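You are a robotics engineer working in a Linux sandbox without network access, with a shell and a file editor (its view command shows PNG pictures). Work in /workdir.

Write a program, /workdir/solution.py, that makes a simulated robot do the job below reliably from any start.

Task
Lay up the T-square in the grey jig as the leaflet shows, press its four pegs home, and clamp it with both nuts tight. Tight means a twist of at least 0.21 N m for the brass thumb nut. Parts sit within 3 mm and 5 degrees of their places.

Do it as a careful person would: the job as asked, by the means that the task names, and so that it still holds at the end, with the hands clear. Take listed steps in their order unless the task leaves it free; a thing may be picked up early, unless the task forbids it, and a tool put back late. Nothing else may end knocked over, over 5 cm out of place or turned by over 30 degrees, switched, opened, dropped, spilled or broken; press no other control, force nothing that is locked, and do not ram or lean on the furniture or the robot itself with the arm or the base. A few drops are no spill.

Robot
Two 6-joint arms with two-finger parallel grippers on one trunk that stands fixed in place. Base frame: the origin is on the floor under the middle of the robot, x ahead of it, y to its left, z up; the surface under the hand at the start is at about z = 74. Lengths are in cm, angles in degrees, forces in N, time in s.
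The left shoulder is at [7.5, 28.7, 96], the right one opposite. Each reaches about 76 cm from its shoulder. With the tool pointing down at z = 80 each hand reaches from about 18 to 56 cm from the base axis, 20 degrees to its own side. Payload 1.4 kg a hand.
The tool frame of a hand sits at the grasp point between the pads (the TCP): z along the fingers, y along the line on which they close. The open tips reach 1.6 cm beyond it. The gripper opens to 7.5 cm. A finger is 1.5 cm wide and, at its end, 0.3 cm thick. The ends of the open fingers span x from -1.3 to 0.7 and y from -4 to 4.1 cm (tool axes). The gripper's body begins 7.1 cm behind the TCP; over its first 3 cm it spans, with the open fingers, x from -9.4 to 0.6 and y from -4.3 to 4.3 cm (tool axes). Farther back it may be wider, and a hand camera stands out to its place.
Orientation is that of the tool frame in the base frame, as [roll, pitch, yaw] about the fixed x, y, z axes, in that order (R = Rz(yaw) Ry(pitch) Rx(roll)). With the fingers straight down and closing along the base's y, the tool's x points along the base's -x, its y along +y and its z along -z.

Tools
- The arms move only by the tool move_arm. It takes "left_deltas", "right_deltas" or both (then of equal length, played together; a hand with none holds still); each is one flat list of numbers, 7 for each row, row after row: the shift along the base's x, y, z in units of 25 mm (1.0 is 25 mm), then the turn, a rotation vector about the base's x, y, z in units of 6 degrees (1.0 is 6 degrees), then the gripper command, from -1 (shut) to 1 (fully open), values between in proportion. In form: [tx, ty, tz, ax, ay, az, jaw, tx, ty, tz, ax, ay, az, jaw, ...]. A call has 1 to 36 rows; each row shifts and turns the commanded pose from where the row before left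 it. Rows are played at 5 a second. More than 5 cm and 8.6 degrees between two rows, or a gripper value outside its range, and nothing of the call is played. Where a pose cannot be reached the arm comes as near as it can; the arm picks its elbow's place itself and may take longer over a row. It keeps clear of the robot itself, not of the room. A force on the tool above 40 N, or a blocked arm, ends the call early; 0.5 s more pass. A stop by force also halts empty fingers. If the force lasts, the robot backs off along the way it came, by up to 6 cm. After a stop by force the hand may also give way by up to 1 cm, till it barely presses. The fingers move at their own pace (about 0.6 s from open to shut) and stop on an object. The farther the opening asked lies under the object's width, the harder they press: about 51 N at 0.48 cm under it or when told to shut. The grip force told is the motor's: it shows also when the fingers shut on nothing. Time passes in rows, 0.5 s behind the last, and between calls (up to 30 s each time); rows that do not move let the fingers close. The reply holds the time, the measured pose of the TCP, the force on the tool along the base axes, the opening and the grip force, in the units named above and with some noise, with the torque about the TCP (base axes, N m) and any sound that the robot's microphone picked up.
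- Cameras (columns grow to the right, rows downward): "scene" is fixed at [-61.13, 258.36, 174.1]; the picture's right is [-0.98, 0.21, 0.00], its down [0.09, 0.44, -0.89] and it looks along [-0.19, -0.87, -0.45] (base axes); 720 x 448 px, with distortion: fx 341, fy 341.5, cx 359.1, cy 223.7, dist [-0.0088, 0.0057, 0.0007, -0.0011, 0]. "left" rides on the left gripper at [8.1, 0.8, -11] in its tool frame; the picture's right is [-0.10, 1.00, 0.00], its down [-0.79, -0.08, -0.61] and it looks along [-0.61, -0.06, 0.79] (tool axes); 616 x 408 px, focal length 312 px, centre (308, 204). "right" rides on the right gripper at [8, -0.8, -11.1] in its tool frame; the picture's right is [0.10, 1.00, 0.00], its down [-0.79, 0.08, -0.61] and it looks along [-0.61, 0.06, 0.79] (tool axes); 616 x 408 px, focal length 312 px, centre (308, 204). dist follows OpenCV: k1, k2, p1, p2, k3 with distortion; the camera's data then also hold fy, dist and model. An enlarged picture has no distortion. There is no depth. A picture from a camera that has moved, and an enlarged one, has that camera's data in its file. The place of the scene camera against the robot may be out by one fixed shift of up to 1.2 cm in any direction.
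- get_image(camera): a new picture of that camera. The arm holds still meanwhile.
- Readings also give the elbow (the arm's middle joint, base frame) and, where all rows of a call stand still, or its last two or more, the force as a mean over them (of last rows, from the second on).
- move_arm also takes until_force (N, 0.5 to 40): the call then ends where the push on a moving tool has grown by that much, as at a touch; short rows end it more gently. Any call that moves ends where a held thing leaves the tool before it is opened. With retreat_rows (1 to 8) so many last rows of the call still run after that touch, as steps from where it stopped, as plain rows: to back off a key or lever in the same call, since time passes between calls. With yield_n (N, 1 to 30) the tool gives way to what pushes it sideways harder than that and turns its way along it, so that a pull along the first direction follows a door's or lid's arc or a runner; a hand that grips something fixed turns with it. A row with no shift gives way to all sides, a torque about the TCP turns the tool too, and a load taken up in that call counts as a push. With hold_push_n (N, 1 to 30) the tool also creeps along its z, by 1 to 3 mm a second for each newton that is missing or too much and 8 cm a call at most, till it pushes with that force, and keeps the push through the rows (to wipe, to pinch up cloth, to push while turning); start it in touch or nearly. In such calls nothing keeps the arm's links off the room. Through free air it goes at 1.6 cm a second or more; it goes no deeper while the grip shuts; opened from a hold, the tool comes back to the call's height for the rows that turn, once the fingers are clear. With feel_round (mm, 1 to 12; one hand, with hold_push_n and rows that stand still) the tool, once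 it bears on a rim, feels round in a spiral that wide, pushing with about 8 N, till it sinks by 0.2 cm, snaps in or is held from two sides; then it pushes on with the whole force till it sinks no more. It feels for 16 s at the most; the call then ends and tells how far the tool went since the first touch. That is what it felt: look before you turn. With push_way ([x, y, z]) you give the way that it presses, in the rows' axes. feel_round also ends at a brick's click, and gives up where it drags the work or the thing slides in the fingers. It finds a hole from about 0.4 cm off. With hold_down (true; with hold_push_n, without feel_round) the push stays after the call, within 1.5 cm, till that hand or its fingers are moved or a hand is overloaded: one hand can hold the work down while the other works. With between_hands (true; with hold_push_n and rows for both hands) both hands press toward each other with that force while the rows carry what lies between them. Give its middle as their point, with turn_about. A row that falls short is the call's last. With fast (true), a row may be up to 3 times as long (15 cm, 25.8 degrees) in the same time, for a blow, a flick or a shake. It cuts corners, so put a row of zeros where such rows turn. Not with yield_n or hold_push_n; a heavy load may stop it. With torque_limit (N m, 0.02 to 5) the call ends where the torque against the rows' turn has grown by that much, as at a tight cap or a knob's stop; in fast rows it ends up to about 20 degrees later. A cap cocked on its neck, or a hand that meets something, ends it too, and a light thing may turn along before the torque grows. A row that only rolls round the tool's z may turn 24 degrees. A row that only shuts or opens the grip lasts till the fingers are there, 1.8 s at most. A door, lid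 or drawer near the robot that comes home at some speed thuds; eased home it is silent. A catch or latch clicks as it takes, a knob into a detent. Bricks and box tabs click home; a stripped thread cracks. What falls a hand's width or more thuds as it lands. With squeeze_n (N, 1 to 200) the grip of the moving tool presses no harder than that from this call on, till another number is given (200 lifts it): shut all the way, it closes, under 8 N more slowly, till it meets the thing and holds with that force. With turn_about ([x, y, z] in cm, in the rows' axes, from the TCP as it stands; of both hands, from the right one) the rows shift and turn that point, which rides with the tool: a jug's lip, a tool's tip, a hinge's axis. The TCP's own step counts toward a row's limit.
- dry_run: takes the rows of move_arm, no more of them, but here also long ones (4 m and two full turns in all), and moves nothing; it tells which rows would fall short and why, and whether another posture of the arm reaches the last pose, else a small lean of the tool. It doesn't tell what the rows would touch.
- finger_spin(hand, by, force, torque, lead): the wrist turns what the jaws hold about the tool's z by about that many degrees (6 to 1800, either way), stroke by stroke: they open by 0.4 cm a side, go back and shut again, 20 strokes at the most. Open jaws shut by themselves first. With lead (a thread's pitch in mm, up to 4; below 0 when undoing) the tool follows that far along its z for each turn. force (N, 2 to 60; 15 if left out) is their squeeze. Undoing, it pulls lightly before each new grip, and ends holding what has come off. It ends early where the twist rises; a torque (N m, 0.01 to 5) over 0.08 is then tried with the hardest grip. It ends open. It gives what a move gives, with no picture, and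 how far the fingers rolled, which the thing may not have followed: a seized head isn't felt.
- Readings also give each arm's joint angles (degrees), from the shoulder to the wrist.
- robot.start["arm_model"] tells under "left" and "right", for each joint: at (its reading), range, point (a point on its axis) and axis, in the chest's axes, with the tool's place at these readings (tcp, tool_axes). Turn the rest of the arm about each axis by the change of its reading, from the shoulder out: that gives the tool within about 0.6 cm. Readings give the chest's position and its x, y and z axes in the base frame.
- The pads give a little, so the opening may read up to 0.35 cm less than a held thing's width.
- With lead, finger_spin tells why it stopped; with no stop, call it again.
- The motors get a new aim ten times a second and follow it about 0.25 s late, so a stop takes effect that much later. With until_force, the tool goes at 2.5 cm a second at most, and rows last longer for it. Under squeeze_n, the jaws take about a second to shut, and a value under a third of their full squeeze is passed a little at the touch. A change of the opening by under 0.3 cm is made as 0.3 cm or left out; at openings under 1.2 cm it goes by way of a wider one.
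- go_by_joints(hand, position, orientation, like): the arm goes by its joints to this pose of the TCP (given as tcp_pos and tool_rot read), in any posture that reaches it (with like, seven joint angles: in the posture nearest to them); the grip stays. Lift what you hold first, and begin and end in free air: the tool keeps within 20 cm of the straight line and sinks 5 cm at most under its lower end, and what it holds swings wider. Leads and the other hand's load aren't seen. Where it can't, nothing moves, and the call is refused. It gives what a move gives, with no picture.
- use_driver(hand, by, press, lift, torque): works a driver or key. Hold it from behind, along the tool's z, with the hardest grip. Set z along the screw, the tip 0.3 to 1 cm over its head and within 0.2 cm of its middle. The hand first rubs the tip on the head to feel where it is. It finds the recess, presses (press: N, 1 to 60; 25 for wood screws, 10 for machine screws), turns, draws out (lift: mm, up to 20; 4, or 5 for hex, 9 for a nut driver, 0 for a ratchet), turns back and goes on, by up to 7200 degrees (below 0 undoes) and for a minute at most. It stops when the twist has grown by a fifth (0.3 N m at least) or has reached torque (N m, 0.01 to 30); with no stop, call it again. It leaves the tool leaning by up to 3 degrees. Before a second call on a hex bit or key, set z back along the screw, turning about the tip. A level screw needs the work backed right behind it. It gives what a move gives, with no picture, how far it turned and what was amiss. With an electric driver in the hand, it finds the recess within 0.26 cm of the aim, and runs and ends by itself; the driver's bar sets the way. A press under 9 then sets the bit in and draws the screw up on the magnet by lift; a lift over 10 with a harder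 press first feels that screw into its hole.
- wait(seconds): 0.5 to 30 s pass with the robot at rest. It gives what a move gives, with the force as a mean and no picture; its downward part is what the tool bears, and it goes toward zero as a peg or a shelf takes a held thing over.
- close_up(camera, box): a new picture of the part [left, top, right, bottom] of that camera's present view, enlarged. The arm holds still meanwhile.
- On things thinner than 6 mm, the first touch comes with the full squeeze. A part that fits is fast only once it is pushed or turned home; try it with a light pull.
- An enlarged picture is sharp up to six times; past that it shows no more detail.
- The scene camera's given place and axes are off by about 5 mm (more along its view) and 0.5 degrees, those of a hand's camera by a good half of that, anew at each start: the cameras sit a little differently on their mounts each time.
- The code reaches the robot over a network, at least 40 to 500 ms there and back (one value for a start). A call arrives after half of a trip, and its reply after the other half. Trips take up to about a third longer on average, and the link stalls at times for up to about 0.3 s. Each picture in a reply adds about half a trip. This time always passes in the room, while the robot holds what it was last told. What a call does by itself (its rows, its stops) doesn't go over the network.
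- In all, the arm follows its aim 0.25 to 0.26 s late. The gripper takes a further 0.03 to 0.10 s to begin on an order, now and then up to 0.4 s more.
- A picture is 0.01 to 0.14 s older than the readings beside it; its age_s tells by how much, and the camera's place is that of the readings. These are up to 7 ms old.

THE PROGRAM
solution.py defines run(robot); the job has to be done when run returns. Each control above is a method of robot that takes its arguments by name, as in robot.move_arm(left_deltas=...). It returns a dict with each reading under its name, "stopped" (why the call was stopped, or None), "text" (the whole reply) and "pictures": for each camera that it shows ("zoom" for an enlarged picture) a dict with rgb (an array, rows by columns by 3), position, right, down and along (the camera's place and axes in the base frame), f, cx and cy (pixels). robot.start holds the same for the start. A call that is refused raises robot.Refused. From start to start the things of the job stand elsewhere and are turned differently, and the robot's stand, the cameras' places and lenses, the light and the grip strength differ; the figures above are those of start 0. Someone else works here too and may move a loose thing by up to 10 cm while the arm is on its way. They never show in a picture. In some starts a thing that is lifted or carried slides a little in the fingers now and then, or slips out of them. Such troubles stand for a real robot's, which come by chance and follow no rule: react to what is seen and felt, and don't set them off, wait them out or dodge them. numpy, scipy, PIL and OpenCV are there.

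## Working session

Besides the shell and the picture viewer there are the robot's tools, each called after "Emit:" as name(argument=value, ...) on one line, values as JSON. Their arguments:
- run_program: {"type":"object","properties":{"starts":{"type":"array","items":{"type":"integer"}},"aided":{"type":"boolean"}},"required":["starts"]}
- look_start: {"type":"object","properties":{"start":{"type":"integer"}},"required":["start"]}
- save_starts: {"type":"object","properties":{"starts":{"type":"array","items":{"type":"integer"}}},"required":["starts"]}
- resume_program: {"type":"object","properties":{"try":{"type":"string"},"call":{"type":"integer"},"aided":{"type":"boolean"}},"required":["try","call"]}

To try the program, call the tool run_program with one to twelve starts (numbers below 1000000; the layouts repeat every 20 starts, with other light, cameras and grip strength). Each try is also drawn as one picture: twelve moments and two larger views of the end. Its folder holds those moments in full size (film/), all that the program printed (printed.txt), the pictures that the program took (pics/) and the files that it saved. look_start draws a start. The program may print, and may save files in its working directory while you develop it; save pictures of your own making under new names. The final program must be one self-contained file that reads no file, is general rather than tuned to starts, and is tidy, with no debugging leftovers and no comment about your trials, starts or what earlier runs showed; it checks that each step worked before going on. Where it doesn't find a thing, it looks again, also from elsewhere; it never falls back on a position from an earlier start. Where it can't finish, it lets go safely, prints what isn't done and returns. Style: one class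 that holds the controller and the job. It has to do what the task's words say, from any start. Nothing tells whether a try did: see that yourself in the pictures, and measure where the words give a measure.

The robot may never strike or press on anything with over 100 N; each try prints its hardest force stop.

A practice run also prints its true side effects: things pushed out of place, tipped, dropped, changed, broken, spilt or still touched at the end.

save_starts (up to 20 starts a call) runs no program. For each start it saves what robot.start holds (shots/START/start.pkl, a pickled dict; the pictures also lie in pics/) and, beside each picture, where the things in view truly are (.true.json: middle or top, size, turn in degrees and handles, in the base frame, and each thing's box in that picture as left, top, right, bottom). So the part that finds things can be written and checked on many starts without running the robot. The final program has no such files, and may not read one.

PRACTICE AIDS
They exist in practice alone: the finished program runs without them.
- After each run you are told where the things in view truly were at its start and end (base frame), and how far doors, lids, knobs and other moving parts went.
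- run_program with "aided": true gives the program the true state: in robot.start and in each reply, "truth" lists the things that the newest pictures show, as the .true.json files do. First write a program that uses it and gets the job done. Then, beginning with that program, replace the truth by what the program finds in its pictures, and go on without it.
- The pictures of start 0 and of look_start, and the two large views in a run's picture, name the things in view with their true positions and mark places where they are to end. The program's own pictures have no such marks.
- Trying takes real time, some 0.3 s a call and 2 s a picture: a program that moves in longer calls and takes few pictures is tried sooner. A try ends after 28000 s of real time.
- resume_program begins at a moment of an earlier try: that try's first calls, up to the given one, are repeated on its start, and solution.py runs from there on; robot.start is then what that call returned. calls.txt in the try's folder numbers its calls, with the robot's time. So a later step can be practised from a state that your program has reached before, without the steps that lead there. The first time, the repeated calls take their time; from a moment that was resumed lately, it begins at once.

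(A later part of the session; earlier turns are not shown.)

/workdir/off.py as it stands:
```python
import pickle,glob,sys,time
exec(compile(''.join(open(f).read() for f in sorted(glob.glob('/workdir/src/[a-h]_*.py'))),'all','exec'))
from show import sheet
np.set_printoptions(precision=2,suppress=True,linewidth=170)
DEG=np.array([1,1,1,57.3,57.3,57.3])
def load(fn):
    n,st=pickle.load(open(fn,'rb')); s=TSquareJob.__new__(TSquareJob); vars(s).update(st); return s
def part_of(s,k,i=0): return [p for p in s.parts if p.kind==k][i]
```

Emit:
run_program(starts=[232,233,234,235,236,237,238,239,240,241,242,243])

```text
start 232: the program ran to its end; ended at 1570 s after 1075 calls; force stops 0; side effects: none; picture: runs/065_start232/film.png
truly, at the start (base frame, cm): dark head cheek middle [54.5, 24.0, 76.3], turned -90.0 degrees; long stem middle [70.9, -6.5, 76.0], turned -90.0 degrees; red head cheek middle [54.5, 32.0, 76.1], turned -90.0 degrees; clamping bar middle [57.5, 16.2, 76.4], turned -90.0 degrees; filler block middle [67.5, -29.0, 76.0], turned -90.0 degrees; filler block middle [67.5, -37.0, 76.0], turned -90.0 degrees; brass thumb nut middle [49.5, -29.0, 75.6], turned -90.0 degrees; brass thumb nut middle [49.5, -37.0, 75.6], turned -90.0 degrees; birch peg middle [58.0, -27.5, 76.3], turned -90.0 degrees; birch peg middle [58.0, -32.0, 76.3], turned -90.0 degrees; birch peg middle [58.0, -36.5, 76.3], turned -90.0 degrees; birch peg middle [58.0, -41.0, 76.3], turned -90.0 degrees; squaring jig middle [54.3, -6.5, 78.4], turned -90.0 degrees; square board middle [58.5, -5.0, 74.9], turned -90.0 degrees
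truly, at the end (base frame, cm): dark head cheek middle [54.1, 4.8, 78.0], turned -90.0 degrees; long stem middle [54.1, -7.3, 78.7], turned -90.0 degrees; red head cheek middle [54.1, 4.8, 79.2], turned -90.0 degrees; clamping bar middle [54.0, 4.8, 80.1], turned -90.0 degrees; filler block middle [58.9, 4.8, 78.7], turned -90.0 degrees; filler block middle [49.4, 4.8, 78.6], turned -90.0 degrees; brass thumb nut middle [63.9, 4.9, 81.5], turned -17.0 degrees; brass thumb nut middle [44.3, 4.9, 81.4], turned -77.0 degrees; birch peg middle [58.9, 4.8, 79.2], turned -45.0 degrees; birch peg middle [55.2, 4.8, 79.2], turned -46.0 degrees; birch peg middle [53.1, 4.8, 79.3], turned -61.0 degrees; birch peg middle [49.4, 4.8, 79.2], turned -15.0 degrees; squaring jig middle [54.1, -6.6, 78.4], turned -90.0 degrees; square board middle [58.5, -5.0, 74.9], turned -90.0 degrees
While trying to set peg 2 in: injected.
The T-square is laid up, pegged and clamped.

start 233: the program ran to its end; ended at 640 s after 259 calls; force stops 0; side effects: none; picture: runs/065_start233/film.png
truly, at the start (base frame, cm): dark head cheek middle [54.5, 24.0, 76.3], turned -90.0 degrees; long stem middle [70.9, -6.5, 76.0], turned -90.0 degrees; red head cheek middle [54.5, 32.0, 76.1], turned -90.0 degrees; clamping bar middle [57.5, 16.2, 76.4], turned -90.0 degrees; filler block middle [67.5, -29.0, 76.0], turned -90.0 degrees; filler block middle [67.5, -37.0, 76.0], turned -90.0 degrees; brass thumb nut middle [49.5, -29.0, 75.6], turned -90.0 degrees; brass thumb nut middle [49.5, -37.0, 75.6], turned -90.0 degrees; birch peg middle [58.0, -36.5, 76.3], turned -90.0 degrees; birch peg middle [58.0, -41.0, 76.3], turned -90.0 degrees; squaring jig middle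 [54.3, -6.5, 78.4], turned -90.0 degrees; square board middle [58.5, -5.0, 74.9], turned -90.0 degrees
truly, at the end (base frame, cm): dark head cheek middle [53.8, 4.8, 78.0], turned -91.0 degrees; long stem middle [75.2, -6.7, 74.9], turned -90.0 degrees; red head cheek middle [54.5, 32.0, 76.1], turned -90.0 degrees; clamping bar middle [57.5, 16.2, 76.4], turned -90.0 degrees; filler block middle [67.6, -29.0, 76.0], turned -90.0 degrees; filler block middle [67.6, -37.0, 76.0], turned -90.0 degrees; brass thumb nut middle [49.6, -29.0, 75.6], turned -90.0 degrees; brass thumb nut middle [49.6, -37.0, 75.6], turned -90.0 degrees; birch peg middle [58.1, -27.5, 76.3], turned -90.0 degrees; birch peg middle [58.1, -32.0, 76.3], turned -90.0 degrees; birch peg middle [58.1, -36.5, 76.3], turned -90.0 degrees; birch peg middle [58.1, -41.0, 76.3], turned -90.0 degrees; squaring jig middle [53.7, -6.8, 78.4], turned -91.0 degrees; square board middle [58.6, -5.0, 74.9], turned -90.0 degrees
While trying to lay the stem: the stem is not between the fingers.
While trying to lay the stem: the stem is not between the fingers.
While trying to lay the stem: the stem is not between the fingers.
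While trying to lay the stem: the stem was not found.
While trying to lay the stem: the stem was not found.
While trying to lay the stem: the stem was not found.
While trying to lay the stem: the stem was not found.
While trying to lay the stem: the stem was not found.
Not done: lay the stem; push the stem to its stop; lay the far filler; lay the near filler; lay the red cheek; set peg 1 in; press peg 1 home; set peg 2 in; press peg 2 home; set peg 3 in; press peg 3 home; set peg 4 in; press peg 4 home; lay the bar; set the far nut on; set the near nut on; run the far nut down; run the near nut down snug; tighten the near nut; make the far nut snug; tighten the far nut; try the near nut again.

start 234: the program ran to its end; ended at 1541 s after 1030 calls; force stops 0; side effects: none; picture: runs/065_start234/film.png
truly, at the start (base frame, cm): dark head cheek middle [54.5, 24.0, 76.3], turned -90.0 degrees; long stem middle [70.9, -6.5, 76.0], turned -90.0 degrees; red head cheek middle [54.5, 32.0, 76.1], turned -90.0 degrees; clamping bar middle [57.5, 16.2, 76.4], turned -90.0 degrees; filler block middle [67.5, -29.0, 76.0], turned -90.0 degrees; filler block middle [67.5, -37.0, 76.0], turned -90.0 degrees; brass thumb nut middle [49.5, -29.0, 75.6], turned -90.0 degrees; brass thumb nut middle [49.5, -37.0, 75.6], turned -90.0 degrees; birch peg middle [58.0, -32.0, 76.3], turned -90.0 degrees; birch peg middle [58.0, -36.5, 76.3], turned -90.0 degrees; birch peg middle [58.0, -41.0, 76.3], turned -90.0 degrees; squaring jig middle [54.3, -6.5, 78.4], turned -90.0 degrees; square board middle [58.5, -5.0, 74.9], turned -90.0 degrees
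truly, at the end (base frame, cm): dark head cheek middle [54.2, 4.9, 78.0], turned -90.0 degrees; long stem middle [54.2, -7.2, 78.7], turned -90.0 degrees; red head cheek middle [54.1, 4.9, 79.2], turned -90.0 degrees; clamping bar middle [54.1, 5.0, 80.1], turned -90.0 degrees; filler block middle [58.9, 4.9, 78.7], turned -90.0 degrees; filler block middle [49.4, 4.9, 78.6], turned -90.0 degrees; brass thumb nut middle [64.0, 4.9, 81.5], turned -20.0 degrees; brass thumb nut middle [44.4, 4.9, 81.4], turned 92.0 degrees; birch peg middle [58.9, 4.9, 79.2], turned -47.0 degrees; birch peg middle [55.2, 4.9, 79.2], turned -31.0 degrees; birch peg middle [53.1, 4.9, 79.2], turned -1.0 degrees; birch peg middle [49.4, 4.9, 79.2], turned -16.0 degrees; squaring jig middle [54.2, -6.6, 78.4], turned -90.0 degrees; square board middle [58.5, -5.0, 74.9], turned -90.0 degrees
While trying to set peg 2 in: injected.
The T-square is laid up, pegged and clamped.

start 235: the program ran to its end; ended at 2044 s after 1267 calls; force stops 0; side effects: none; picture: runs/065_start235/film.png
truly, at the start (base frame, cm): dark head cheek middle [54.5, 24.0, 76.3], turned -90.0 degrees; long stem middle [70.9, -6.5, 76.0], turned -90.0 degrees; red head cheek middle [54.5, 32.0, 76.1], turned -90.0 degrees; clamping bar middle [57.5, 16.2, 76.4], turned -90.0 degrees; filler block middle [67.5, -29.0, 76.0], turned -90.0 degrees; filler block middle [67.5, -37.0, 76.0], turned -90.0 degrees; brass thumb nut middle [49.5, -29.0, 75.6], turned -90.0 degrees; brass thumb nut middle [49.5, -37.0, 75.6], turned -90.0 degrees; birch peg middle [58.0, -27.5, 76.3], turned -90.0 degrees; birch peg middle [58.0, -32.0, 76.3], turned -90.0 degrees; birch peg middle [58.0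, -36.5, 76.3], turned -90.0 degrees; birch peg middle [58.0, -41.0, 76.3], turned -90.0 degrees; squaring jig middle [54.3, -6.5, 78.4], turned -90.0 degrees; square board middle [58.5, -5.0, 74.9], turned -90.0 degrees
truly, at the end (base frame, cm): dark head cheek middle [53.8, 4.9, 78.0], turned -90.0 degrees; long stem middle [53.8, -7.3, 78.7], turned -90.0 degrees; red head cheek middle [53.8, 4.8, 79.2], turned -90.0 degrees; clamping bar middle [53.7, 4.8, 80.1], turned -90.0 degrees; filler block middle [58.6, 4.9, 78.7], turned -90.0 degrees; filler block middle [49.1, 4.8, 78.7], turned -90.0 degrees; brass thumb nut middle [63.6, 4.9, 81.5], turned -1.0 degrees; brass thumb nut middle [44.0, 4.9, 81.5], turned -21.0 degrees; birch peg middle [58.6, 4.9, 79.3], turned -41.0 degrees; birch peg middle [54.9, 4.9, 79.2], turned -30.0 degrees; birch peg middle [52.8, 4.9, 79.3], turned -56.0 degrees; birch peg middle [49.0, 4.8, 79.2], turned -13.0 degrees; squaring jig middle [53.8, -6.6, 78.4], turned -90.0 degrees; square board middle [58.5, -5.0, 74.9], turned -90.0 degrees
While trying to find the jig and the parts: a filler was not found.
While trying to find the jig and the parts: a filler was not found.
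While trying to find the jig and the parts: the left hand cannot get to [43.  -5.5 88. ].
While trying to set peg 2 in: the peg stands on the edge of its hole.
While trying to set peg 2 in: injected.
While trying to set the near nut on: the nut does not lie flat in its place.
The T-square is laid up, pegged and clamped.

start 236: the program ran to its end; ended at 2264 s after 1456 calls; force stops 0; side effects: none; picture: runs/065_start236/film.png
truly, at the start (base frame, cm): dark head cheek middle [54.5, 24.0, 76.3], turned -90.0 degrees; long stem middle [70.9, -6.5, 76.0], turned -90.0 degrees; red head cheek middle [54.5, 32.0, 76.1], turned -90.0 degrees; clamping bar middle [57.5, 16.2, 76.4], turned -90.0 degrees; filler block middle [67.5, -29.0, 76.0], turned -90.0 degrees; filler block middle [67.5, -37.0, 76.0], turned -90.0 degrees; brass thumb nut middle [49.5, -29.0, 75.6], turned -90.0 degrees; brass thumb nut middle [49.5, -37.0, 75.6], turned -90.0 degrees; birch peg middle [58.0, -27.5, 76.3], turned -90.0 degrees; birch peg middle [58.0, -32.0, 76.3], turned -90.0 degrees; birch peg middle [58.0, -36.5, 76.3], turned -90.0 degrees; birch peg middle [58.0, -41.0, 76.3], turned -90.0 degrees; squaring jig middle [54.3, -6.5, 78.4], turned -90.0 degrees; square board middle [58.5, -5.0, 74.9], turned -90.0 degrees
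truly, at the end (base frame, cm): dark head cheek middle [54.3, 4.7, 78.0], turned -90.0 degrees; long stem middle [54.2, -7.4, 78.7], turned -90.0 degrees; red head cheek middle [54.2, 4.7, 79.2], turned -90.0 degrees; clamping bar middle [54.2, 4.7, 80.1], turned -90.0 degrees; filler block middle [59.0, 4.7, 78.7], turned -90.0 degrees; filler block middle [49.5, 4.8, 78.7], turned -90.0 degrees; brass thumb nut middle [64.1, 4.7, 81.5], turned -30.0 degrees; brass thumb nut middle [44.5, 4.8, 81.4], turned 97.0 degrees; birch peg middle [59.0, 4.7, 79.3], turned -48.0 degrees; birch peg middle [55.3, 4.7, 79.1], turned -45.0 degrees; birch peg middle [53.2, 4.8, 79.2], turned -46.0 degrees; birch peg middle [49.5, 4.8, 79.3], turned -16.0 degrees; squaring jig middle [54.2, -6.7, 78.4], turned -90.0 degrees; square board middle [58.5, -5.0, 74.9], turned -90.0 degrees
While trying to press peg 1 home: injected.
While trying to press peg 2 home: the peg does not go home.
While trying to press peg 2 home: the peg does not go home.
While trying to press peg 2 home: the peg does not go home.
While trying to press peg 2 home: the peg does not go home.
While trying to press peg 2 home: the peg does not go home.
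The T-square is laid up, pegged and clamped.

start 237: the program ran to its end; ended at 1769 s after 1001 calls; force stops 0; side effects: none; picture: runs/065_start237/film.png
truly, at the start (base frame, cm): dark head cheek middle [54.5, 24.0, 76.3], turned -90.0 degrees; long stem middle [70.9, -6.5, 76.0], turned -90.0 degrees; red head cheek middle [54.5, 32.0, 76.1], turned -90.0 degrees; clamping bar middle [57.5, 16.2, 76.4], turned -90.0 degrees; filler block middle [67.5, -29.0, 76.0], turned -90.0 degrees; filler block middle [67.5, -37.0, 76.0], turned -90.0 degrees; brass thumb nut middle [49.5, -29.0, 75.6], turned -90.0 degrees; brass thumb nut middle [49.5, -37.0, 75.6], turned -90.0 degrees; birch peg middle [58.0, -27.5, 76.3], turned -90.0 degrees; birch peg middle [58.0, -32.0, 76.3], turned -90.0 degrees; birch peg middle [58.0, -36.5, 76.3], turned -90.0 degrees; birch peg middle [58.0, -41.0, 76.3], turned -90.0 degrees; squaring jig middle [54.3, -6.5, 78.4], turned -90.0 degrees; square board middle [58.5, -5.0, 74.9], turned -90.0 degrees
truly, at the end (base frame, cm): dark head cheek middle [54.3, 4.9, 78.0], turned -90.0 degrees; long stem middle [54.2, -7.2, 78.7], turned -90.0 degrees; red head cheek middle [54.2, 4.9, 79.2], turned -90.0 degrees; clamping bar middle [54.2, 4.9, 80.1], turned -90.0 degrees; filler block middle [59.0, 4.9, 78.7], turned -90.0 degrees; filler block middle [49.5, 4.9, 78.6], turned -90.0 degrees; brass thumb nut middle [64.0, 4.9, 81.5], turned -11.0 degrees; brass thumb nut middle [44.4, 4.9, 81.4], turned 104.0 degrees; birch peg middle [59.0, 4.9, 79.2], turned -45.0 degrees; birch peg middle [55.3, 4.9, 79.2], turned -46.0 degrees; birch peg middle [53.2, 4.9, 79.2], turned -60.0 degrees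; birch peg middle [49.5, 4.9, 79.2], turned -16.0 degrees; squaring jig middle [54.2, -6.6, 78.4], turned -90.0 degrees; square board middle [58.5, -5.0, 74.9], turned -90.0 degrees
While trying to set peg 2 in: injected.
The T-square is laid up, pegged and clamped.

start 238: the program ran to its end; ended at 2117 s after 1088 calls; force stops 0; side effects: none; picture: runs/065_start238/film.png
truly, at the start (base frame, cm): dark head cheek middle [54.5, 24.0, 76.3], turned -90.0 degrees; long stem middle [70.9, -6.5, 76.0], turned -90.0 degrees; red head cheek middle [54.5, 32.0, 76.1], turned -90.0 degrees; clamping bar middle [57.5, 16.2, 76.4], turned -90.0 degrees; filler block middle [67.5, -29.0, 76.0], turned -90.0 degrees; filler block middle [67.5, -37.0, 76.0], turned -90.0 degrees; brass thumb nut middle [49.5, -29.0, 75.6], turned -90.0 degrees; brass thumb nut middle [49.5, -37.0, 75.6], turned -90.0 degrees; birch peg middle [58.0, -27.5, 76.3], turned -90.0 degrees; birch peg middle [58.0, -32.0, 76.3], turned -90.0 degrees; birch peg middle [58.0, -36.5, 76.3], turned -90.0 degrees; birch peg middle [58.0, -41.0, 76.3], turned -90.0 degrees; squaring jig middle [54.3, -6.5, 78.4], turned -90.0 degrees; square board middle [58.5, -5.0, 74.9], turned -90.0 degrees
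truly, at the end (base frame, cm): dark head cheek middle [54.1, 4.8, 78.0], turned -90.0 degrees; long stem middle [54.0, -7.3, 78.7], turned -90.0 degrees; red head cheek middle [54.0, 4.8, 79.2], turned -90.0 degrees; clamping bar middle [54.0, 4.9, 80.1], turned -90.0 degrees; filler block middle [58.8, 4.8, 78.7], turned -90.0 degrees; filler block middle [49.3, 4.8, 78.6], turned -90.0 degrees; brass thumb nut middle [63.8, 4.9, 81.5], turned -14.0 degrees; brass thumb nut middle [44.2, 4.9, 81.4], turned 99.0 degrees; birch peg middle [58.8, 4.8, 79.3], turned -43.0 degrees; birch peg middle [55.1, 4.8, 79.3], turned -45.0 degrees; birch peg middle [53.0, 4.8, 79.2], turned -59.0 degrees; birch peg middle [49.3, 4.9, 79.2], turned -15.0 degrees; squaring jig middle [54.0, -6.6, 78.4], turned -90.0 degrees; square board middle [58.5, -5.0, 74.9], turned -90.0 degrees
While trying to press peg 1 home: injected.
The T-square is laid up, pegged and clamped.

start 239: the program ran to its end; ended at 1548 s after 1015 calls; force stops 0; side effects: none; picture: runs/065_start239/film.png
truly, at the start (base frame, cm): dark head cheek middle [54.5, 24.0, 76.3], turned -90.0 degrees; long stem middle [70.9, -6.5, 76.0], turned -90.0 degrees; red head cheek middle [54.5, 32.0, 76.1], turned -90.0 degrees; clamping bar middle [57.5, 16.2, 76.4], turned -90.0 degrees; filler block middle [67.5, -29.0, 76.0], turned -90.0 degrees; filler block middle [67.5, -37.0, 76.0], turned -90.0 degrees; brass thumb nut middle [49.5, -29.0, 75.6], turned -90.0 degrees; brass thumb nut middle [49.5, -37.0, 75.6], turned -90.0 degrees; birch peg middle [58.0, -32.0, 76.3], turned -90.0 degrees; birch peg middle [58.0, -36.5, 76.3], turned -90.0 degrees; birch peg middle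 [58.0, -41.0, 76.3], turned -90.0 degrees; squaring jig middle [54.3, -6.5, 78.4], turned -90.0 degrees; square board middle [58.5, -5.0, 74.9], turned -90.0 degrees
truly, at the end (base frame, cm): dark head cheek middle [54.2, 4.8, 78.0], turned -90.0 degrees; long stem middle [54.2, -7.3, 78.7], turned -90.0 degrees; red head cheek middle [54.2, 4.8, 79.2], turned -90.0 degrees; clamping bar middle [54.1, 4.8, 80.1], turned -90.0 degrees; filler block middle [58.9, 4.8, 78.7], turned -90.0 degrees; filler block middle [49.4, 4.9, 78.6], turned -90.0 degrees; brass thumb nut middle [64.0, 4.9, 81.5], turned -11.0 degrees; brass thumb nut middle [44.4, 4.9, 81.4], turned -62.0 degrees; birch peg middle [59.0, 4.8, 79.3], turned -59.0 degrees; birch peg middle [55.2, 4.8, 79.2], turned -44.0 degrees; birch peg middle [53.1, 4.8, 79.2], turned -59.0 degrees; birch peg middle [49.4, 4.9, 79.2], turned -15.0 degrees; squaring jig middle [54.1, -6.6, 78.4], turned -90.0 degrees; square board middle [58.5, -5.0, 74.9], turned -90.0 degrees
While trying to set peg 2 in: injected.
The T-square is laid up, pegged and clamped.

start 240: the program ran to its end; ended at 1609 s after 1085 calls; force stops 0; side effects: none; picture: runs/065_start240/film.png
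truly, at the start (base frame, cm): dark head cheek middle [54.5, 24.0, 76.3], turned -90.0 degrees; long stem middle [70.9, -6.5, 76.0], turned -90.0 degrees; red head cheek middle [54.5, 32.0, 76.1], turned -90.0 degrees; clamping bar middle [57.5, 16.2, 76.4], turned -90.0 degrees; filler block middle [67.5, -29.0, 76.0], turned -90.0 degrees; filler block middle [67.5, -37.0, 76.0], turned -90.0 degrees; brass thumb nut middle [49.5, -29.0, 75.6], turned -90.0 degrees; brass thumb nut middle [49.5, -37.0, 75.6], turned -90.0 degrees; birch peg middle [58.0, -27.5, 76.3], turned -90.0 degrees; birch peg middle [58.0, -32.0, 76.3], turned -90.0 degrees; birch peg middle [58.0, -36.5, 76.3], turned -90.0 degrees; birch peg middle [58.0, -41.0, 76.3], turned -90.0 degrees; squaring jig middle [54.3, -6.5, 78.4], turned -90.0 degrees; square board middle [58.5, -5.0, 74.9], turned -90.0 degrees
truly, at the end (base frame, cm): dark head cheek middle [54.3, 4.7, 78.0], turned -91.0 degrees; long stem middle [54.1, -7.4, 78.7], turned -91.0 degrees; red head cheek middle [54.2, 4.7, 79.2], turned -91.0 degrees; clamping bar middle [54.2, 4.8, 80.1], turned -91.0 degrees; filler block middle [59.0, 4.7, 78.7], turned -91.0 degrees; filler block middle [49.5, 4.8, 78.6], turned -91.0 degrees; brass thumb nut middle [64.0, 4.7, 81.5], turned -14.0 degrees; brass thumb nut middle [44.4, 4.9, 81.4], turned 98.0 degrees; birch peg middle [59.0, 4.7, 79.2], turned -46.0 degrees; birch peg middle [55.3, 4.7, 79.2], turned -46.0 degrees; birch peg middle [53.2, 4.8, 79.2], turned -44.0 degrees; birch peg middle [49.5, 4.8, 79.2], turned -16.0 degrees; squaring jig middle [54.1, -6.7, 78.4], turned -91.0 degrees; square board middle [58.5, -5.0, 74.9], turned -90.0 degrees
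While trying to set peg 2 in: injected.
The T-square is laid up, pegged and clamped.

start 241: the program ran to its end; ended at 1610 s after 1069 calls; force stops 0; side effects: none; picture: runs/065_start241/film.png
truly, at the start (base frame, cm): dark head cheek middle [54.5, 24.0, 76.3], turned -90.0 degrees; long stem middle [70.9, -6.5, 76.0], turned -90.0 degrees; red head cheek middle [54.5, 32.0, 76.1], turned -90.0 degrees; clamping bar middle [57.5, 16.2, 76.4], turned -90.0 degrees; filler block middle [67.5, -37.0, 76.0], turned -90.0 degrees; brass thumb nut middle [49.5, -29.0, 75.6], turned -90.0 degrees; brass thumb nut middle [49.5, -37.0, 75.6], turned -90.0 degrees; birch peg middle [58.0, -36.5, 76.3], turned -90.0 degrees; birch peg middle [58.0, -41.0, 76.3], turned -90.0 degrees; squaring jig middle [54.3, -6.5, 78.4], turned -90.0 degrees; square board middle [58.5, -5.0, 74.9], turned -90.0 degrees
truly, at the end (base frame, cm): dark head cheek middle [54.3, 4.9, 78.0], turned -90.0 degrees; long stem middle [54.3, -7.3, 78.7], turned -90.0 degrees; red head cheek middle [54.3, 4.9, 79.2], turned -90.0 degrees; clamping bar middle [54.2, 4.8, 80.1], turned -90.0 degrees; filler block middle [59.1, 4.8, 78.7], turned -90.0 degrees; filler block middle [49.5, 4.9, 78.6], turned -90.0 degrees; brass thumb nut middle [64.1, 4.9, 81.5], turned -16.0 degrees; brass thumb nut middle [44.5, 4.9, 81.4], turned 92.0 degrees; birch peg middle [59.1, 4.8, 79.2], turned -48.0 degrees; birch peg middle [55.4, 4.9, 79.2], turned -46.0 degrees; birch peg middle [53.3, 4.9, 79.2], turned -45.0 degrees; birch peg middle [49.5, 4.9, 79.2], turned -16.0 degrees; squaring jig middle [54.2, -6.6, 78.4], turned -90.0 degrees; square board middle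 [58.4, -5.0, 74.9], turned -90.0 degrees
While trying to set peg 2 in: injected.
The T-square is laid up, pegged and clamped.

start 242: the program ran to its end; ended at 1656 s after 1128 calls; force stops 0; side effects: none; picture: runs/065_start242/film.png
truly, at the start (base frame, cm): dark head cheek middle [54.5, 24.0, 76.3], turned -90.0 degrees; long stem middle [70.9, -6.5, 76.0], turned -90.0 degrees; red head cheek middle [54.5, 32.0, 76.1], turned -90.0 degrees; clamping bar middle [57.5, 16.2, 76.4], turned -90.0 degrees; filler block middle [67.5, -29.0, 76.0], turned -90.0 degrees; filler block middle [67.5, -37.0, 76.0], turned -90.0 degrees; brass thumb nut middle [49.5, -29.0, 75.6], turned -90.0 degrees; brass thumb nut middle [49.5, -37.0, 75.6], turned -90.0 degrees; birch peg middle [58.0, -27.5, 76.3], turned -90.0 degrees; birch peg middle [58.0, -32.0, 76.3], turned -90.0 degrees; birch peg middle [58.0, -36.5, 76.3], turned -90.0 degrees; birch peg middle [58.0, -41.0, 76.3], turned -90.0 degrees; squaring jig middle [54.3, -6.5, 78.4], turned -90.0 degrees; square board middle [58.5, -5.0, 74.9], turned -90.0 degrees
truly, at the end (base frame, cm): dark head cheek middle [54.3, 4.7, 78.0], turned -90.0 degrees; long stem middle [54.3, -7.4, 78.7], turned -90.0 degrees; red head cheek middle [54.3, 4.8, 79.2], turned -90.0 degrees; clamping bar middle [54.2, 4.7, 80.1], turned -90.0 degrees; filler block middle [59.1, 4.7, 78.7], turned -90.0 degrees; filler block middle [49.5, 4.8, 78.6], turned -90.0 degrees; brass thumb nut middle [64.1, 4.7, 81.5], turned -51.0 degrees; brass thumb nut middle [44.5, 4.8, 81.4], turned 89.0 degrees; birch peg middle [59.1, 4.7, 79.2], turned -51.0 degrees; birch peg middle [55.3, 4.7, 79.2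], turned -55.0 degrees; birch peg middle [53.3, 4.7, 79.3], turned -47.0 degrees; birch peg middle [49.5, 4.8, 79.2], turned -17.0 degrees; squaring jig middle [54.2, -6.7, 78.4], turned -90.0 degrees; square board middle [58.5, -5.0, 74.9], turned -90.0 degrees
While trying to lay the far filler: the filler is not where it was.
While trying to set peg 2 in: injected.
The T-square is laid up, pegged and clamped.

start 243: the program ran to its end; ended at 1567 s after 1065 calls; force stops 0; side effects: none; picture: runs/065_start243/film.png
truly, at the start (base frame, cm): dark head cheek middle [54.5, 24.0, 76.3], turned -90.0 degrees; long stem middle [70.9, -6.5, 76.0], turned -90.0 degrees; red head cheek middle [54.5, 32.0, 76.1], turned -90.0 degrees; clamping bar middle [57.5, 16.2, 76.4], turned -90.0 degrees; filler block middle [67.5, -29.0, 76.0], turned -90.0 degrees; filler block middle [67.5, -37.0, 76.0], turned -90.0 degrees; brass thumb nut middle [49.5, -29.0, 75.6], turned -90.0 degrees; brass thumb nut middle [49.5, -37.0, 75.6], turned -90.0 degrees; birch peg middle [58.0, -27.5, 76.3], turned -90.0 degrees; birch peg middle [58.0, -32.0, 76.3], turned -90.0 degrees; birch peg middle [58.0, -36.5, 76.3], turned -90.0 degrees; birch peg middle [58.0, -41.0, 76.3], turned -90.0 degrees; squaring jig middle [54.3, -6.5, 78.4], turned -90.0 degrees; square board middle [58.5, -5.0, 74.9], turned -90.0 degrees
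truly, at the end (base frame, cm): dark head cheek middle [54.2, 4.9, 78.0], turned -90.0 degrees; long stem middle [54.1, -7.2, 78.7], turned -90.0 degrees; red head cheek middle [54.1, 4.9, 79.2], turned -90.0 degrees; clamping bar middle [54.1, 4.9, 80.1], turned -90.0 degrees; filler block middle [58.9, 4.9, 78.7], turned -90.0 degrees; filler block middle [49.4, 4.9, 78.7], turned -90.0 degrees; brass thumb nut middle [64.0, 4.9, 81.5], turned -39.0 degrees; brass thumb nut middle [44.4, 5.0, 81.4], turned 102.0 degrees; birch peg middle [58.9, 4.9, 79.2], turned -46.0 degrees; birch peg middle [55.2, 4.9, 79.2], turned -47.0 degrees; birch peg middle [53.1, 4.9, 79.2], turned -46.0 degrees; birch peg middle [49.4, 4.9, 79.2], turned -15.0 degrees; squaring jig middle [54.1, -6.6, 78.4], turned -90.0 degrees; square board middle [58.5, -5.0, 74.9], turned -90.0 degrees
While trying to lay the dark cheek: the dark cheek stands on the edge of its place.
While trying to set peg 2 in: injected.
While trying to lay the bar: a move ended early: stopped in row 4 (left hand): the held thing left the tool; the commanded pose is now the measured one.
While trying to run the far nut down: a move ended early: stopped in row 1 (left hand): the held thing left the tool; the commanded pose is now the measured one.
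The T-square is laid up, pegged and clamped.
```

```bash
cd /workdir; grep -n "lay the stem" -A140 runs/065_start233/log.txt | cut -c1-220 | head -170
```

```text
39:## STEP 3 lay the stem cpu 21 real 04:04:32 rss 289
40-   search stem [(0.84, [72.7, -1.9, 75.1], 92)]
41-   search stem [(0.9, [71.5, -3.2, 76.0], 92)]
42-   search stem [(0.77, [70.4, -4.1, 76.9], 92)]
43-   lying 86 stem 0.54 [71.58 -3.26 76.05] 92.8 [ 0.67 -0.54]
44-  seek stem [70.95 -3.45 75.8 ] 92.1 -> [71.58 -3.26 76.05] 92.8 0.9
45-  grip stem -9.0 left [-13.     0.     0.05] 2 at [71.58 -3.26 76.05] 93
46-    play 87 [ 76.6  -13.86  79.2 ] [11.24 84.07 25.1  16.11 94.4   0.71] [1.1 0.4 0.3]
47-    play 89 [ 75.88 -13.94  76.14] [11.3  87.86 22.39 17.62 94.3   0.6 ] [-1.8  0.   0.8]
48-    play 90 [ 64.58 -12.85  75.3 ] [14.49 72.7  41.71 37.6  94.39  5.2 ] [4.3 0.9 0. ]
49-    play 91 [ 64.69 -12.89  75.34] [14.46 73.19 40.63 38.23 94.54  5.19] [0.6 0.4 0.7]
50-    play 92 [ 64.69 -12.98  78.31] [14.38 71.7  36.71 43.91 94.52  5.2 ] [-0.8 -0.6 -0.7]
51-   search stem [(0.58, [75.0, 16.8, 75.1], -107)]
52-   search stem [(0.54, [65.7, -6.9, 76.0], 69)]
53-   search stem [(0.56, [75.8, -4.0, 76.9], 94)]
54-   search stem [(0.55, [77.2, -3.2, 75.9], 97)]
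55-   lying 95 stem 0.0 [75.02 16.85 75.1 ] -107.3 [0. 0.]
56-   search stem [(0.55, [74.9, 16.7, 75.1], -107)]
57-   search stem [(0.52, [70.5, -2.2, 76.0], 74)]
58-   search stem [(0.53, [71.0, -2.4, 76.9], 69)]
59-   search stem [(0.47, [82.4, -2.5, 74.2], 90)]
60-   search stem [(0.47, [68.7, -10.3, 78.0], -99)]
61-   search stem [(0.49, [65.9, -9.6, 79.3], -93)]
62-   search stem [(0.54, [74.1, -3.2, 75.9], 84)]
63-   lying 98 stem 0.5 [71.62 -2.47 76.22] 68.7 [-25.23   0.27]
64-   search stem [(0.55, [66.9, -6.1, 75.1], 69)]
65-   search stem [(0.51, [70.8, -2.5, 76.0], 76)]
66-   search stem [(0.51, [72.9, -3.7, 76.9], 81)]
67-   search stem [(0.43, [72.5, -4.0, 74.2], -114)]
68-   search stem [(0.47, [69.2, -3.7, 78.0], 76)]
69-   search stem [(0.48, [65.7, -9.6, 79.3], -93)]
70-   search stem [(0.55, [74.1, -3.2, 75.9], 84)]
71-   lying 101 stem 0.58 [72.03 -2.6  76.36] 70.0 [-26.13  -2.19]
72-  seek stem [67.27 -2.3  75.79] 62.3 -> [72.03 -2.6  76.36] 70.0 26.2
73-  rake calls 86-101 63s
74-  grip stem 0.85 right [-13.     0.     0.05] 26 at [72.03 -2.6  76.36] 70
75-  grip stem 0.85 right [-13.     0.     0.05] 26 at [72.03 -2.6  76.36] 70
76-   see [105] r stem 0.86/7 [-0.23  0.44 -0.17  0.2   1.97  0.06]
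77-   see [108] r stem 0.83/7 [ 0.03  0.03 -0.06  0.04  0.1   0.13]
78-!! MISHAP 119 RuntimeError('the stem is not between the fingers') ['lay_stem', 'lay', 'fetch', 'g', 'pick', 'grasp']
79-   search stem [(0.58, [67.4, -6.2, 75.1], 71)]
80-   search stem [(0.59, [87.7, -22.2, 76.0], 169)]
81-   search stem [(0.59, [86.3, -21.9, 76.9], 169)]
82-   lying 125 stem 0.0 [ 87.66 -22.22  76.  ] 168.8 [0. 0.]
83-   search stem [(0.57, [67.3, -6.3, 75.1], 70)]
84-   search stem [(0.5, [70.7, -2.4, 76.0], 76)]
85-   search stem [(0.51, [71.2, -2.6, 76.9], 71)]
86-   search stem [(0.51, [90.2, -23.0, 74.2], 169)]
87-   search stem [(0.45, [84.4, -5.0, 78.0], -174)]
88-   search stem [(0.44, [64.3, -3.8, 79.3], 70)]
89-   lying 128 stem 0.59 [72.   -2.49 76.12] 70.4 [-23.25   0.01]
90-   search stem [(0.55, [67.3, -6.3, 75.1], 70)]
91-   search stem [(0.53, [72.4, -2.6, 76.0], 73)]
92-   search stem [(0.44, [71.5, -3.2, 76.9], 73)]
93-   search stem [(0.52, [74.0, -1.1, 74.2], 72)]
94-   search stem [(0.42, [84.4, -3.9, 78.0], -169)]
95-   search stem [(0.4, [69.7, -6.9, 79.3], 83)]
96-   lying 131 stem 0.62 [72.48 -2.85 76.2 ] 71.2 [-23.68  -0.64]
97-  seek stem [71.66 -2.67 75.94] 69.7 -> [72.48 -2.85 76.2 ] 71.2 23.7
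98-  grip stem 0.93 right [-13.     0.     0.05] 34 at [72.48 -2.85 76.2 ] 71
99-  grip stem 0.93 right [-13.     0.     0.05] 34 at [72.48 -2.85 76.2 ] 71
100-   see [135] r stem 0.91/3 [-0.11  0.63  0.07  0.13  0.33  0.19]
101-   see [138] r stem 0.86/3 [-0.04  0.19 -0.1   0.49  0.01  0.16]
102-!! MISHAP 149 RuntimeError('the stem is not between the fingers') ['lay_stem', 'lay', 'fetch', 'g', 'pick', 'grasp']
103-   search stem [(0.6, [67.8, -6.4, 75.1], 73)]
104-   search stem [(0.63, [72.1, -2.6, 76.0], 73)]
105-   search stem [(0.6, [70.9, -3.7, 76.9], 73)]
106-   lying 155 stem 0.52 [72.11 -2.76 76.23] 72.2 [-17.23   0.44]
107-   search stem [(0.58, [67.6, -6.4, 75.1], 72)]
108-   search stem [(0.57, [72.1, -2.6, 76.0], 73)]
109-   search stem [(0.48, [68.8, -8.6, 76.9], 86)]
110-   search stem [(0.51, [68.5, -6.1, 74.2], 70)]
111-   search stem [(0.44, [84.3, -4.9, 78.0], -175)]
112-   search stem [(0.48, [64.2, -4.0, 79.3], 71)]
113-   lying 158 stem 0.44 [72.3  -2.61 75.81] 72.4 [-25.35   0.02]
114-  seek stem [71.74 -2.75 75.85] 71.5 -> [72.3  -2.61 75.81] 72.4 25.4
115-  grip stem 0.78 right [-13.     0.     0.05] 34 at [72.3  -2.61 75.81] 72
116-  grip stem 0.78 right [-13.     0.     0.05] 34 at [72.3  -2.61 75.81] 72
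117-   see [162] r stem 0.85/7 [-0.81 -0.09  0.19  0.92 -0.3   0.39]
118-   see [165] r stem 0.84/7 [ 0.14  0.13 -0.18  0.57 -0.18  0.05]
119-!! MISHAP 176 RuntimeError('the stem is not between the fingers') ['lay_stem', 'lay', 'fetch', 'g', 'pick', 'grasp']
120-   search stem [(0.67, [75.0, -1.0, 75.1], 91)]
121-   search stem [(0.67, [73.9, -8.2, 76.0], 91)]
122-   search stem [(0.67, [72.7, -10.0, 76.9], 91)]
123-   lying 182 stem 0.39 [74.59 -0.87 75.28] 85.9 [18.83  0.96]
124-   search stem [(0.54, [73.9, -3.0, 75.1], 85)]
125-   search stem [(0.51, [70.3, -7.9, 76.0], 89)]
126-   search stem [(0.53, [73.2, -8.2, 76.9], 103)]
127-   search stem [(0.53, [90.3, -23.1, 74.2], 168)]
128-   search stem [(0.48, [67.9, -9.9, 78.0], 86)]
129-   search stem [(0.54, [82.6, -4.5, 79.3], 177)]
130-   lying 185 stem 0.33 [74.6  -3.39 74.62] 83.6 [-0.13  0.29]
131-   search stem [(0.55, [73.9, -3.7, 75.1], -99)]
132-   search stem [(0.48, [87.7, -22.3, 76.0], 169)]
133-   search stem [(0.47, [73.2, -8.2, 76.9], 103)]
134-   search stem [(0.52, [75.0, -3.3, 74.2], -99)]
135-   search stem [(0.48, [71.2, -11.1, 78.0], 91)]
136-   search stem [(0.52, [82.6, -4.3, 79.3], 178)]
137-   lying 188 stem 0.34 [75.78 -2.55 73.81] -97.4 [-0.3 -0.2]
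138-!! MISHAP 188 RuntimeError('the stem was not found') ['lay_stem', '_seek', 'seek']
139-   search stem [(0.62, [72.0, -7.2, 75.1], 88)]
140-   search stem [(0.61, [70.8, -8.1, 76.0], 88)]
141-   search stem [(0.67, [69.6, -8.8, 76.9], 88)]
142-   lying 193 stem 0.0 [69.59 -8.83 76.9 ] 88.0 [0. 0.]
143-   search stem [(0.56, [72.1, -7.2, 75.1], 89)]
144-   search stem [(0.51, [83.4, -5.5, 76.0], 163)]
145-   search stem [(0.56, [69.6, -8.8, 76.9], 86)]
146-   search stem [(0.53, [90.4, -23.1, 74.2], 167)]
147-   search stem [(0.56, [84.4, -4.5, 78.0], -180)]
148-   search stem [(0.52, [82.5, -5.2, 79.3], -177)]
149-   lying 196 stem 0.14 [73.63 -7.36 74.87] 89.9 [ 0.66 -3.92]
150-   search stem [(0.57, [74.1, -3.7, 75.1], -99)]
151-   search stem [(0.47, [87.7, -22.3, 76.0], 169)]
152-   search stem [(0.49, [69.6, -8.8, 76.9], 86)]
153-   search stem [(0.53, [75.4, -3.1, 74.2], -99)]
154-   search stem [(0.52, [84.3, -4.3, 78.0], -180)]
155-   search stem [(0.5, [82.5, -5.2, 79.3], -177)]
156-   lying 199 stem 0.31 [75.06 -2.51 74.46] 84.6 [ 0.44 -1.7 ]
157-!! MISHAP 199 RuntimeError('the stem was not found') ['lay_stem', '_seek', 'seek']
158-   search stem [(0.62, [72.0, -7.2, 75.1], 88)]
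159-   search stem [(0.61, [70.8, -8.1, 76.0], 88)]
160-   search stem [(0.67, [69.4, -8.8, 76.9], 88)]
161-   lying 204 stem 0.0 [69.44 -8.83 76.9 ] 88.0 [0. 0.]
162-   search stem [(0.57, [72.0, -7.2, 75.1], 89)]
163-   search stem [(0.51, [73.2, -7.8, 76.0], 95)]
164-   search stem [(0.57, [69.4, -8.8, 76.9], 86)]
165-   search stem [(0.53, [76.8, -8.5, 74.2], -88)]
166-   search stem [(0.5, [68.1, -9.4, 78.0], 87)]
167-   search stem [(0.52, [82.5, -5.1, 79.3], -177)]
168-   lying 207 stem 0.33 [77.1  -8.57 74.  ] -87.7 [-0.73 -0.45]
169-   search stem [(0.57, [73.8, -3.7, 75.1], -97)]
170-   search stem [(0.48, [87.7, -22.2, 76.0], 169)]
171-   search stem [(0.51, [69.4, -8.8, 76.9], 86)]
172-   search stem [(0.56, [75.1, -3.1, 74.2], -98)]
173-   search stem [(0.47, [84.7, -21.4, 78.0], 169)]
174-   search stem [(0.5, [82.5, -5.2, 79.3], -177)]
175-   lying 210 stem 0.35 [75.82 -2.39 73.75] -97.3 [-0.35 -0.21]
176-!! MISHAP 210 RuntimeError('the stem was not found') ['lay_stem', '_seek', 'seek']
177-   search stem [(0.65, [75.1, -1.2, 75.1], 91)]
178-   search stem [(0.64, [73.0, -2.2, 76.0], 85)]
179-   search stem [(0.66, [72.7, -10.3, 76.9], 91)]
```

View /workdir/runs/065_start233/film.png

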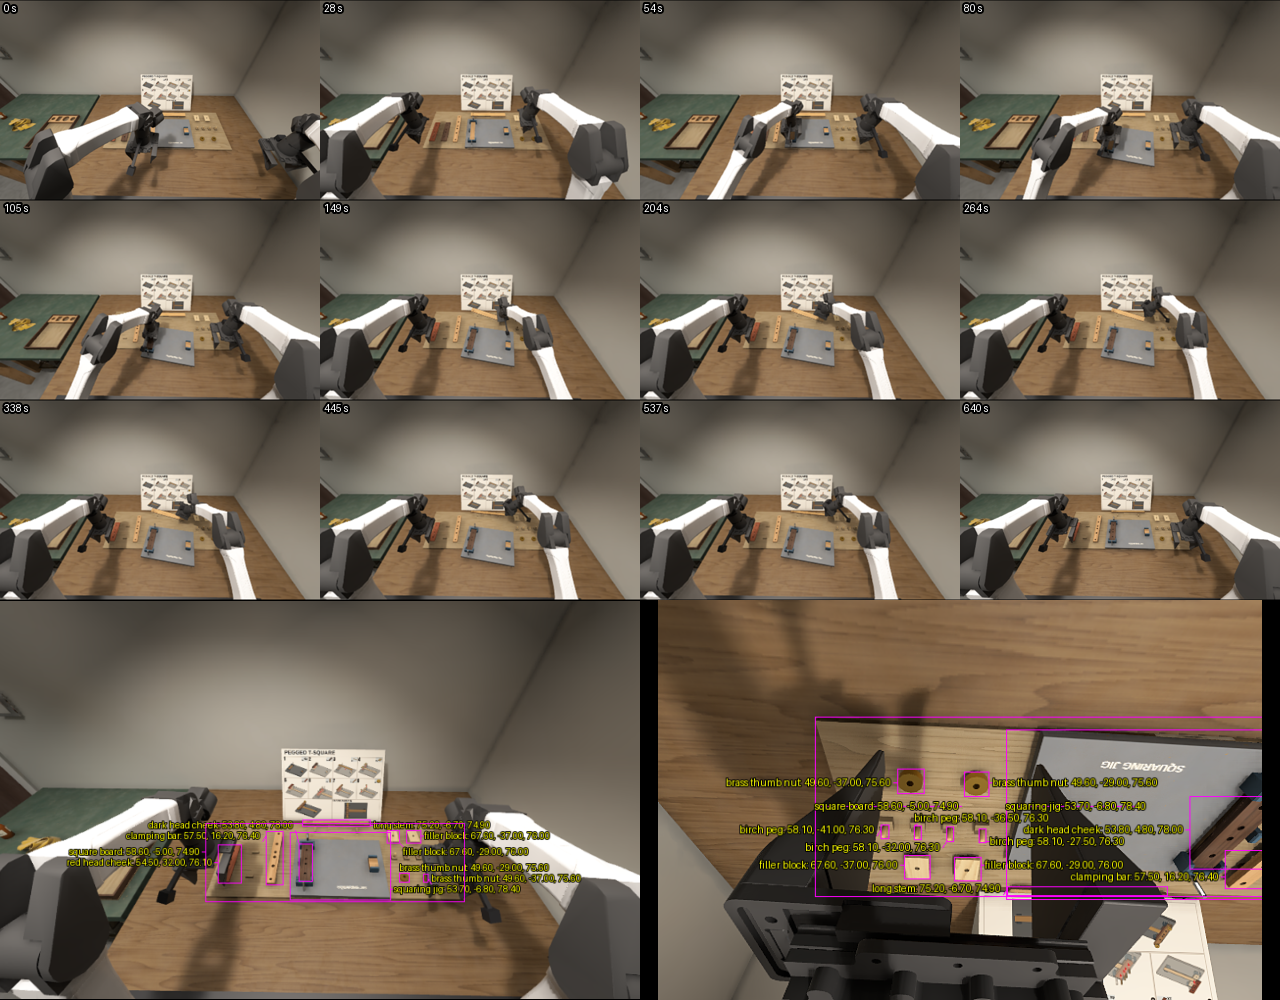

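```bash
cd /workdir; cat vs.py; ls runs/065_start233/pics | head -5; ls runs/065_start233/see_* | tr '\n' ' ' | sed 's#runs/065_start233/##g' | cut -c1-600; python vs.py 065_start233 86:0,95:0,101:0,105:0,108:0,125:0 2 1.1 raw
```

```text
# python vs.py RUN n1,n2[:view] cols scale [raw]
from off import *
_sh={}
def shp(k):
    if k not in _sh: _sh[k]=jig_shape() if k=='jig' else rest_shape(make_part('peg')) if k=='socket' else rest_shape(make_part(k[12:])) if k.startswith('rest') else make_part(k).shape
    return _sh[k]
def loadsee(run,n):
    d=run if '_' in run else glob.glob(f'runs/{int(run):03d}_*')[0][5:]
    r=pickle.load(open(f'runs/{d}/see_{n:04d}.pkl','rb'))
    views=[]
    for b,f,c in r['views']:
        rgb=cv2.imdecode(b,1); v=make_view(dict(rgb=rgb,f=f,cx=c[0],cy=c[1])); v.rgb=rgb; views.append(v)
    shot=Record(camera=r['camera'],views=views,gripper=Record(shape=gripper_shape(round(r['width'],2)),pose=r['tool'],blur=.2))
    return r,shot
def overlay(shot,v,things,others,scale=1):
    im=cv2.resize((255*(v.rgb[:,:,::-1]/255.)**.75).astype('uint8'),None,fx=scale,fy=scale,interpolation=cv2.INTER_CUBIC)
    cols=((0,255,0),(255,0,255),(0,255,255),(255,255,0),(0,0,255))
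    for i,t in enumerate(things):
        P,_=outline(t,shot.camera[:3,3],others); P=apply(inv(shot.camera),P)
        for a,b in pixels(v,P[P[:,2]>1]):
            if abs(a)+abs(b)<3000: cv2.circle(im,(int(((a+.5)*scale-.5)*16),int(((b+.5)*scale-.5)*16)),14,cols[i%5],-1,cv2.LINE_AA,4)
    return cv2.rotate(im,cv2.ROTATE_180)
if __name__=='__main__':
    ims=[];sc=float(sys.argv[4])
    for a in sys.argv[2].split(','):
        n,_,vi=a.partition(':'); r,shot=loadsee(sys.argv[1],int(n))
        scene=[Record(kind=k,shape=shp(k),pose=p) for k,p in r['fits'][-1]['scene']]; th=[]
        for f in r['fits']:
            for i in f['things']:
                scene[i].pose=r['camera']@inv(f.get('camera',r['camera']))@(np.eye(4) if f['move'] is None else f['move'])@f['scene'][i][1]; th.append(scene[i])
        scene+=[Record(shape=gripper_shape(round(w,2)),pose=p) for w,p in f.get('grippers',[])]
        for k in ([int(c) for c in vi] if vi else range(len(shot.views))):
            im=overlay(shot,shot.views[k],th if len(sys.argv)<6 else [],scene+[shot.gripper],sc); cv2.putText(im,f'{n}:{k}',(5,20),0,.6,(0,255,0),2); ims.append(im)
    sheet(ims,int(sys.argv[3]),'v/a.png',1)
000_left.json
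000_left.png
000_right.json
000_right.png
000_scene.json
see_0029.pkl see_0033.pkl see_0041.pkl see_0047.pkl see_0050.pkl see_0056.pkl see_0061.pkl see_0067.pkl see_0071.pkl see_0075.pkl see_0081.pkl see_0086.pkl see_0095.pkl see_0098.pkl see_0101.pkl see_0105.pkl see_0108.pkl see_0125.pkl see_0128.pkl see_0131.pkl see_0135.pkl see_0138.pkl see_0155.pkl see_0158.pkl see_0162.pkl see_0165.pkl see_0182.pkl see_0185.pkl see_0188.pkl see_0193.pkl see_0196.pkl see_0199.pkl see_0204.pkl see_0207.pkl see_0210.pkl see_0215.pkl see_0218.pkl see_0221.pkl see_0226.pkl see_0229.pkl see_0232.pkl see_0239.pkl see_0243.pkl see_0251.pkl 
```

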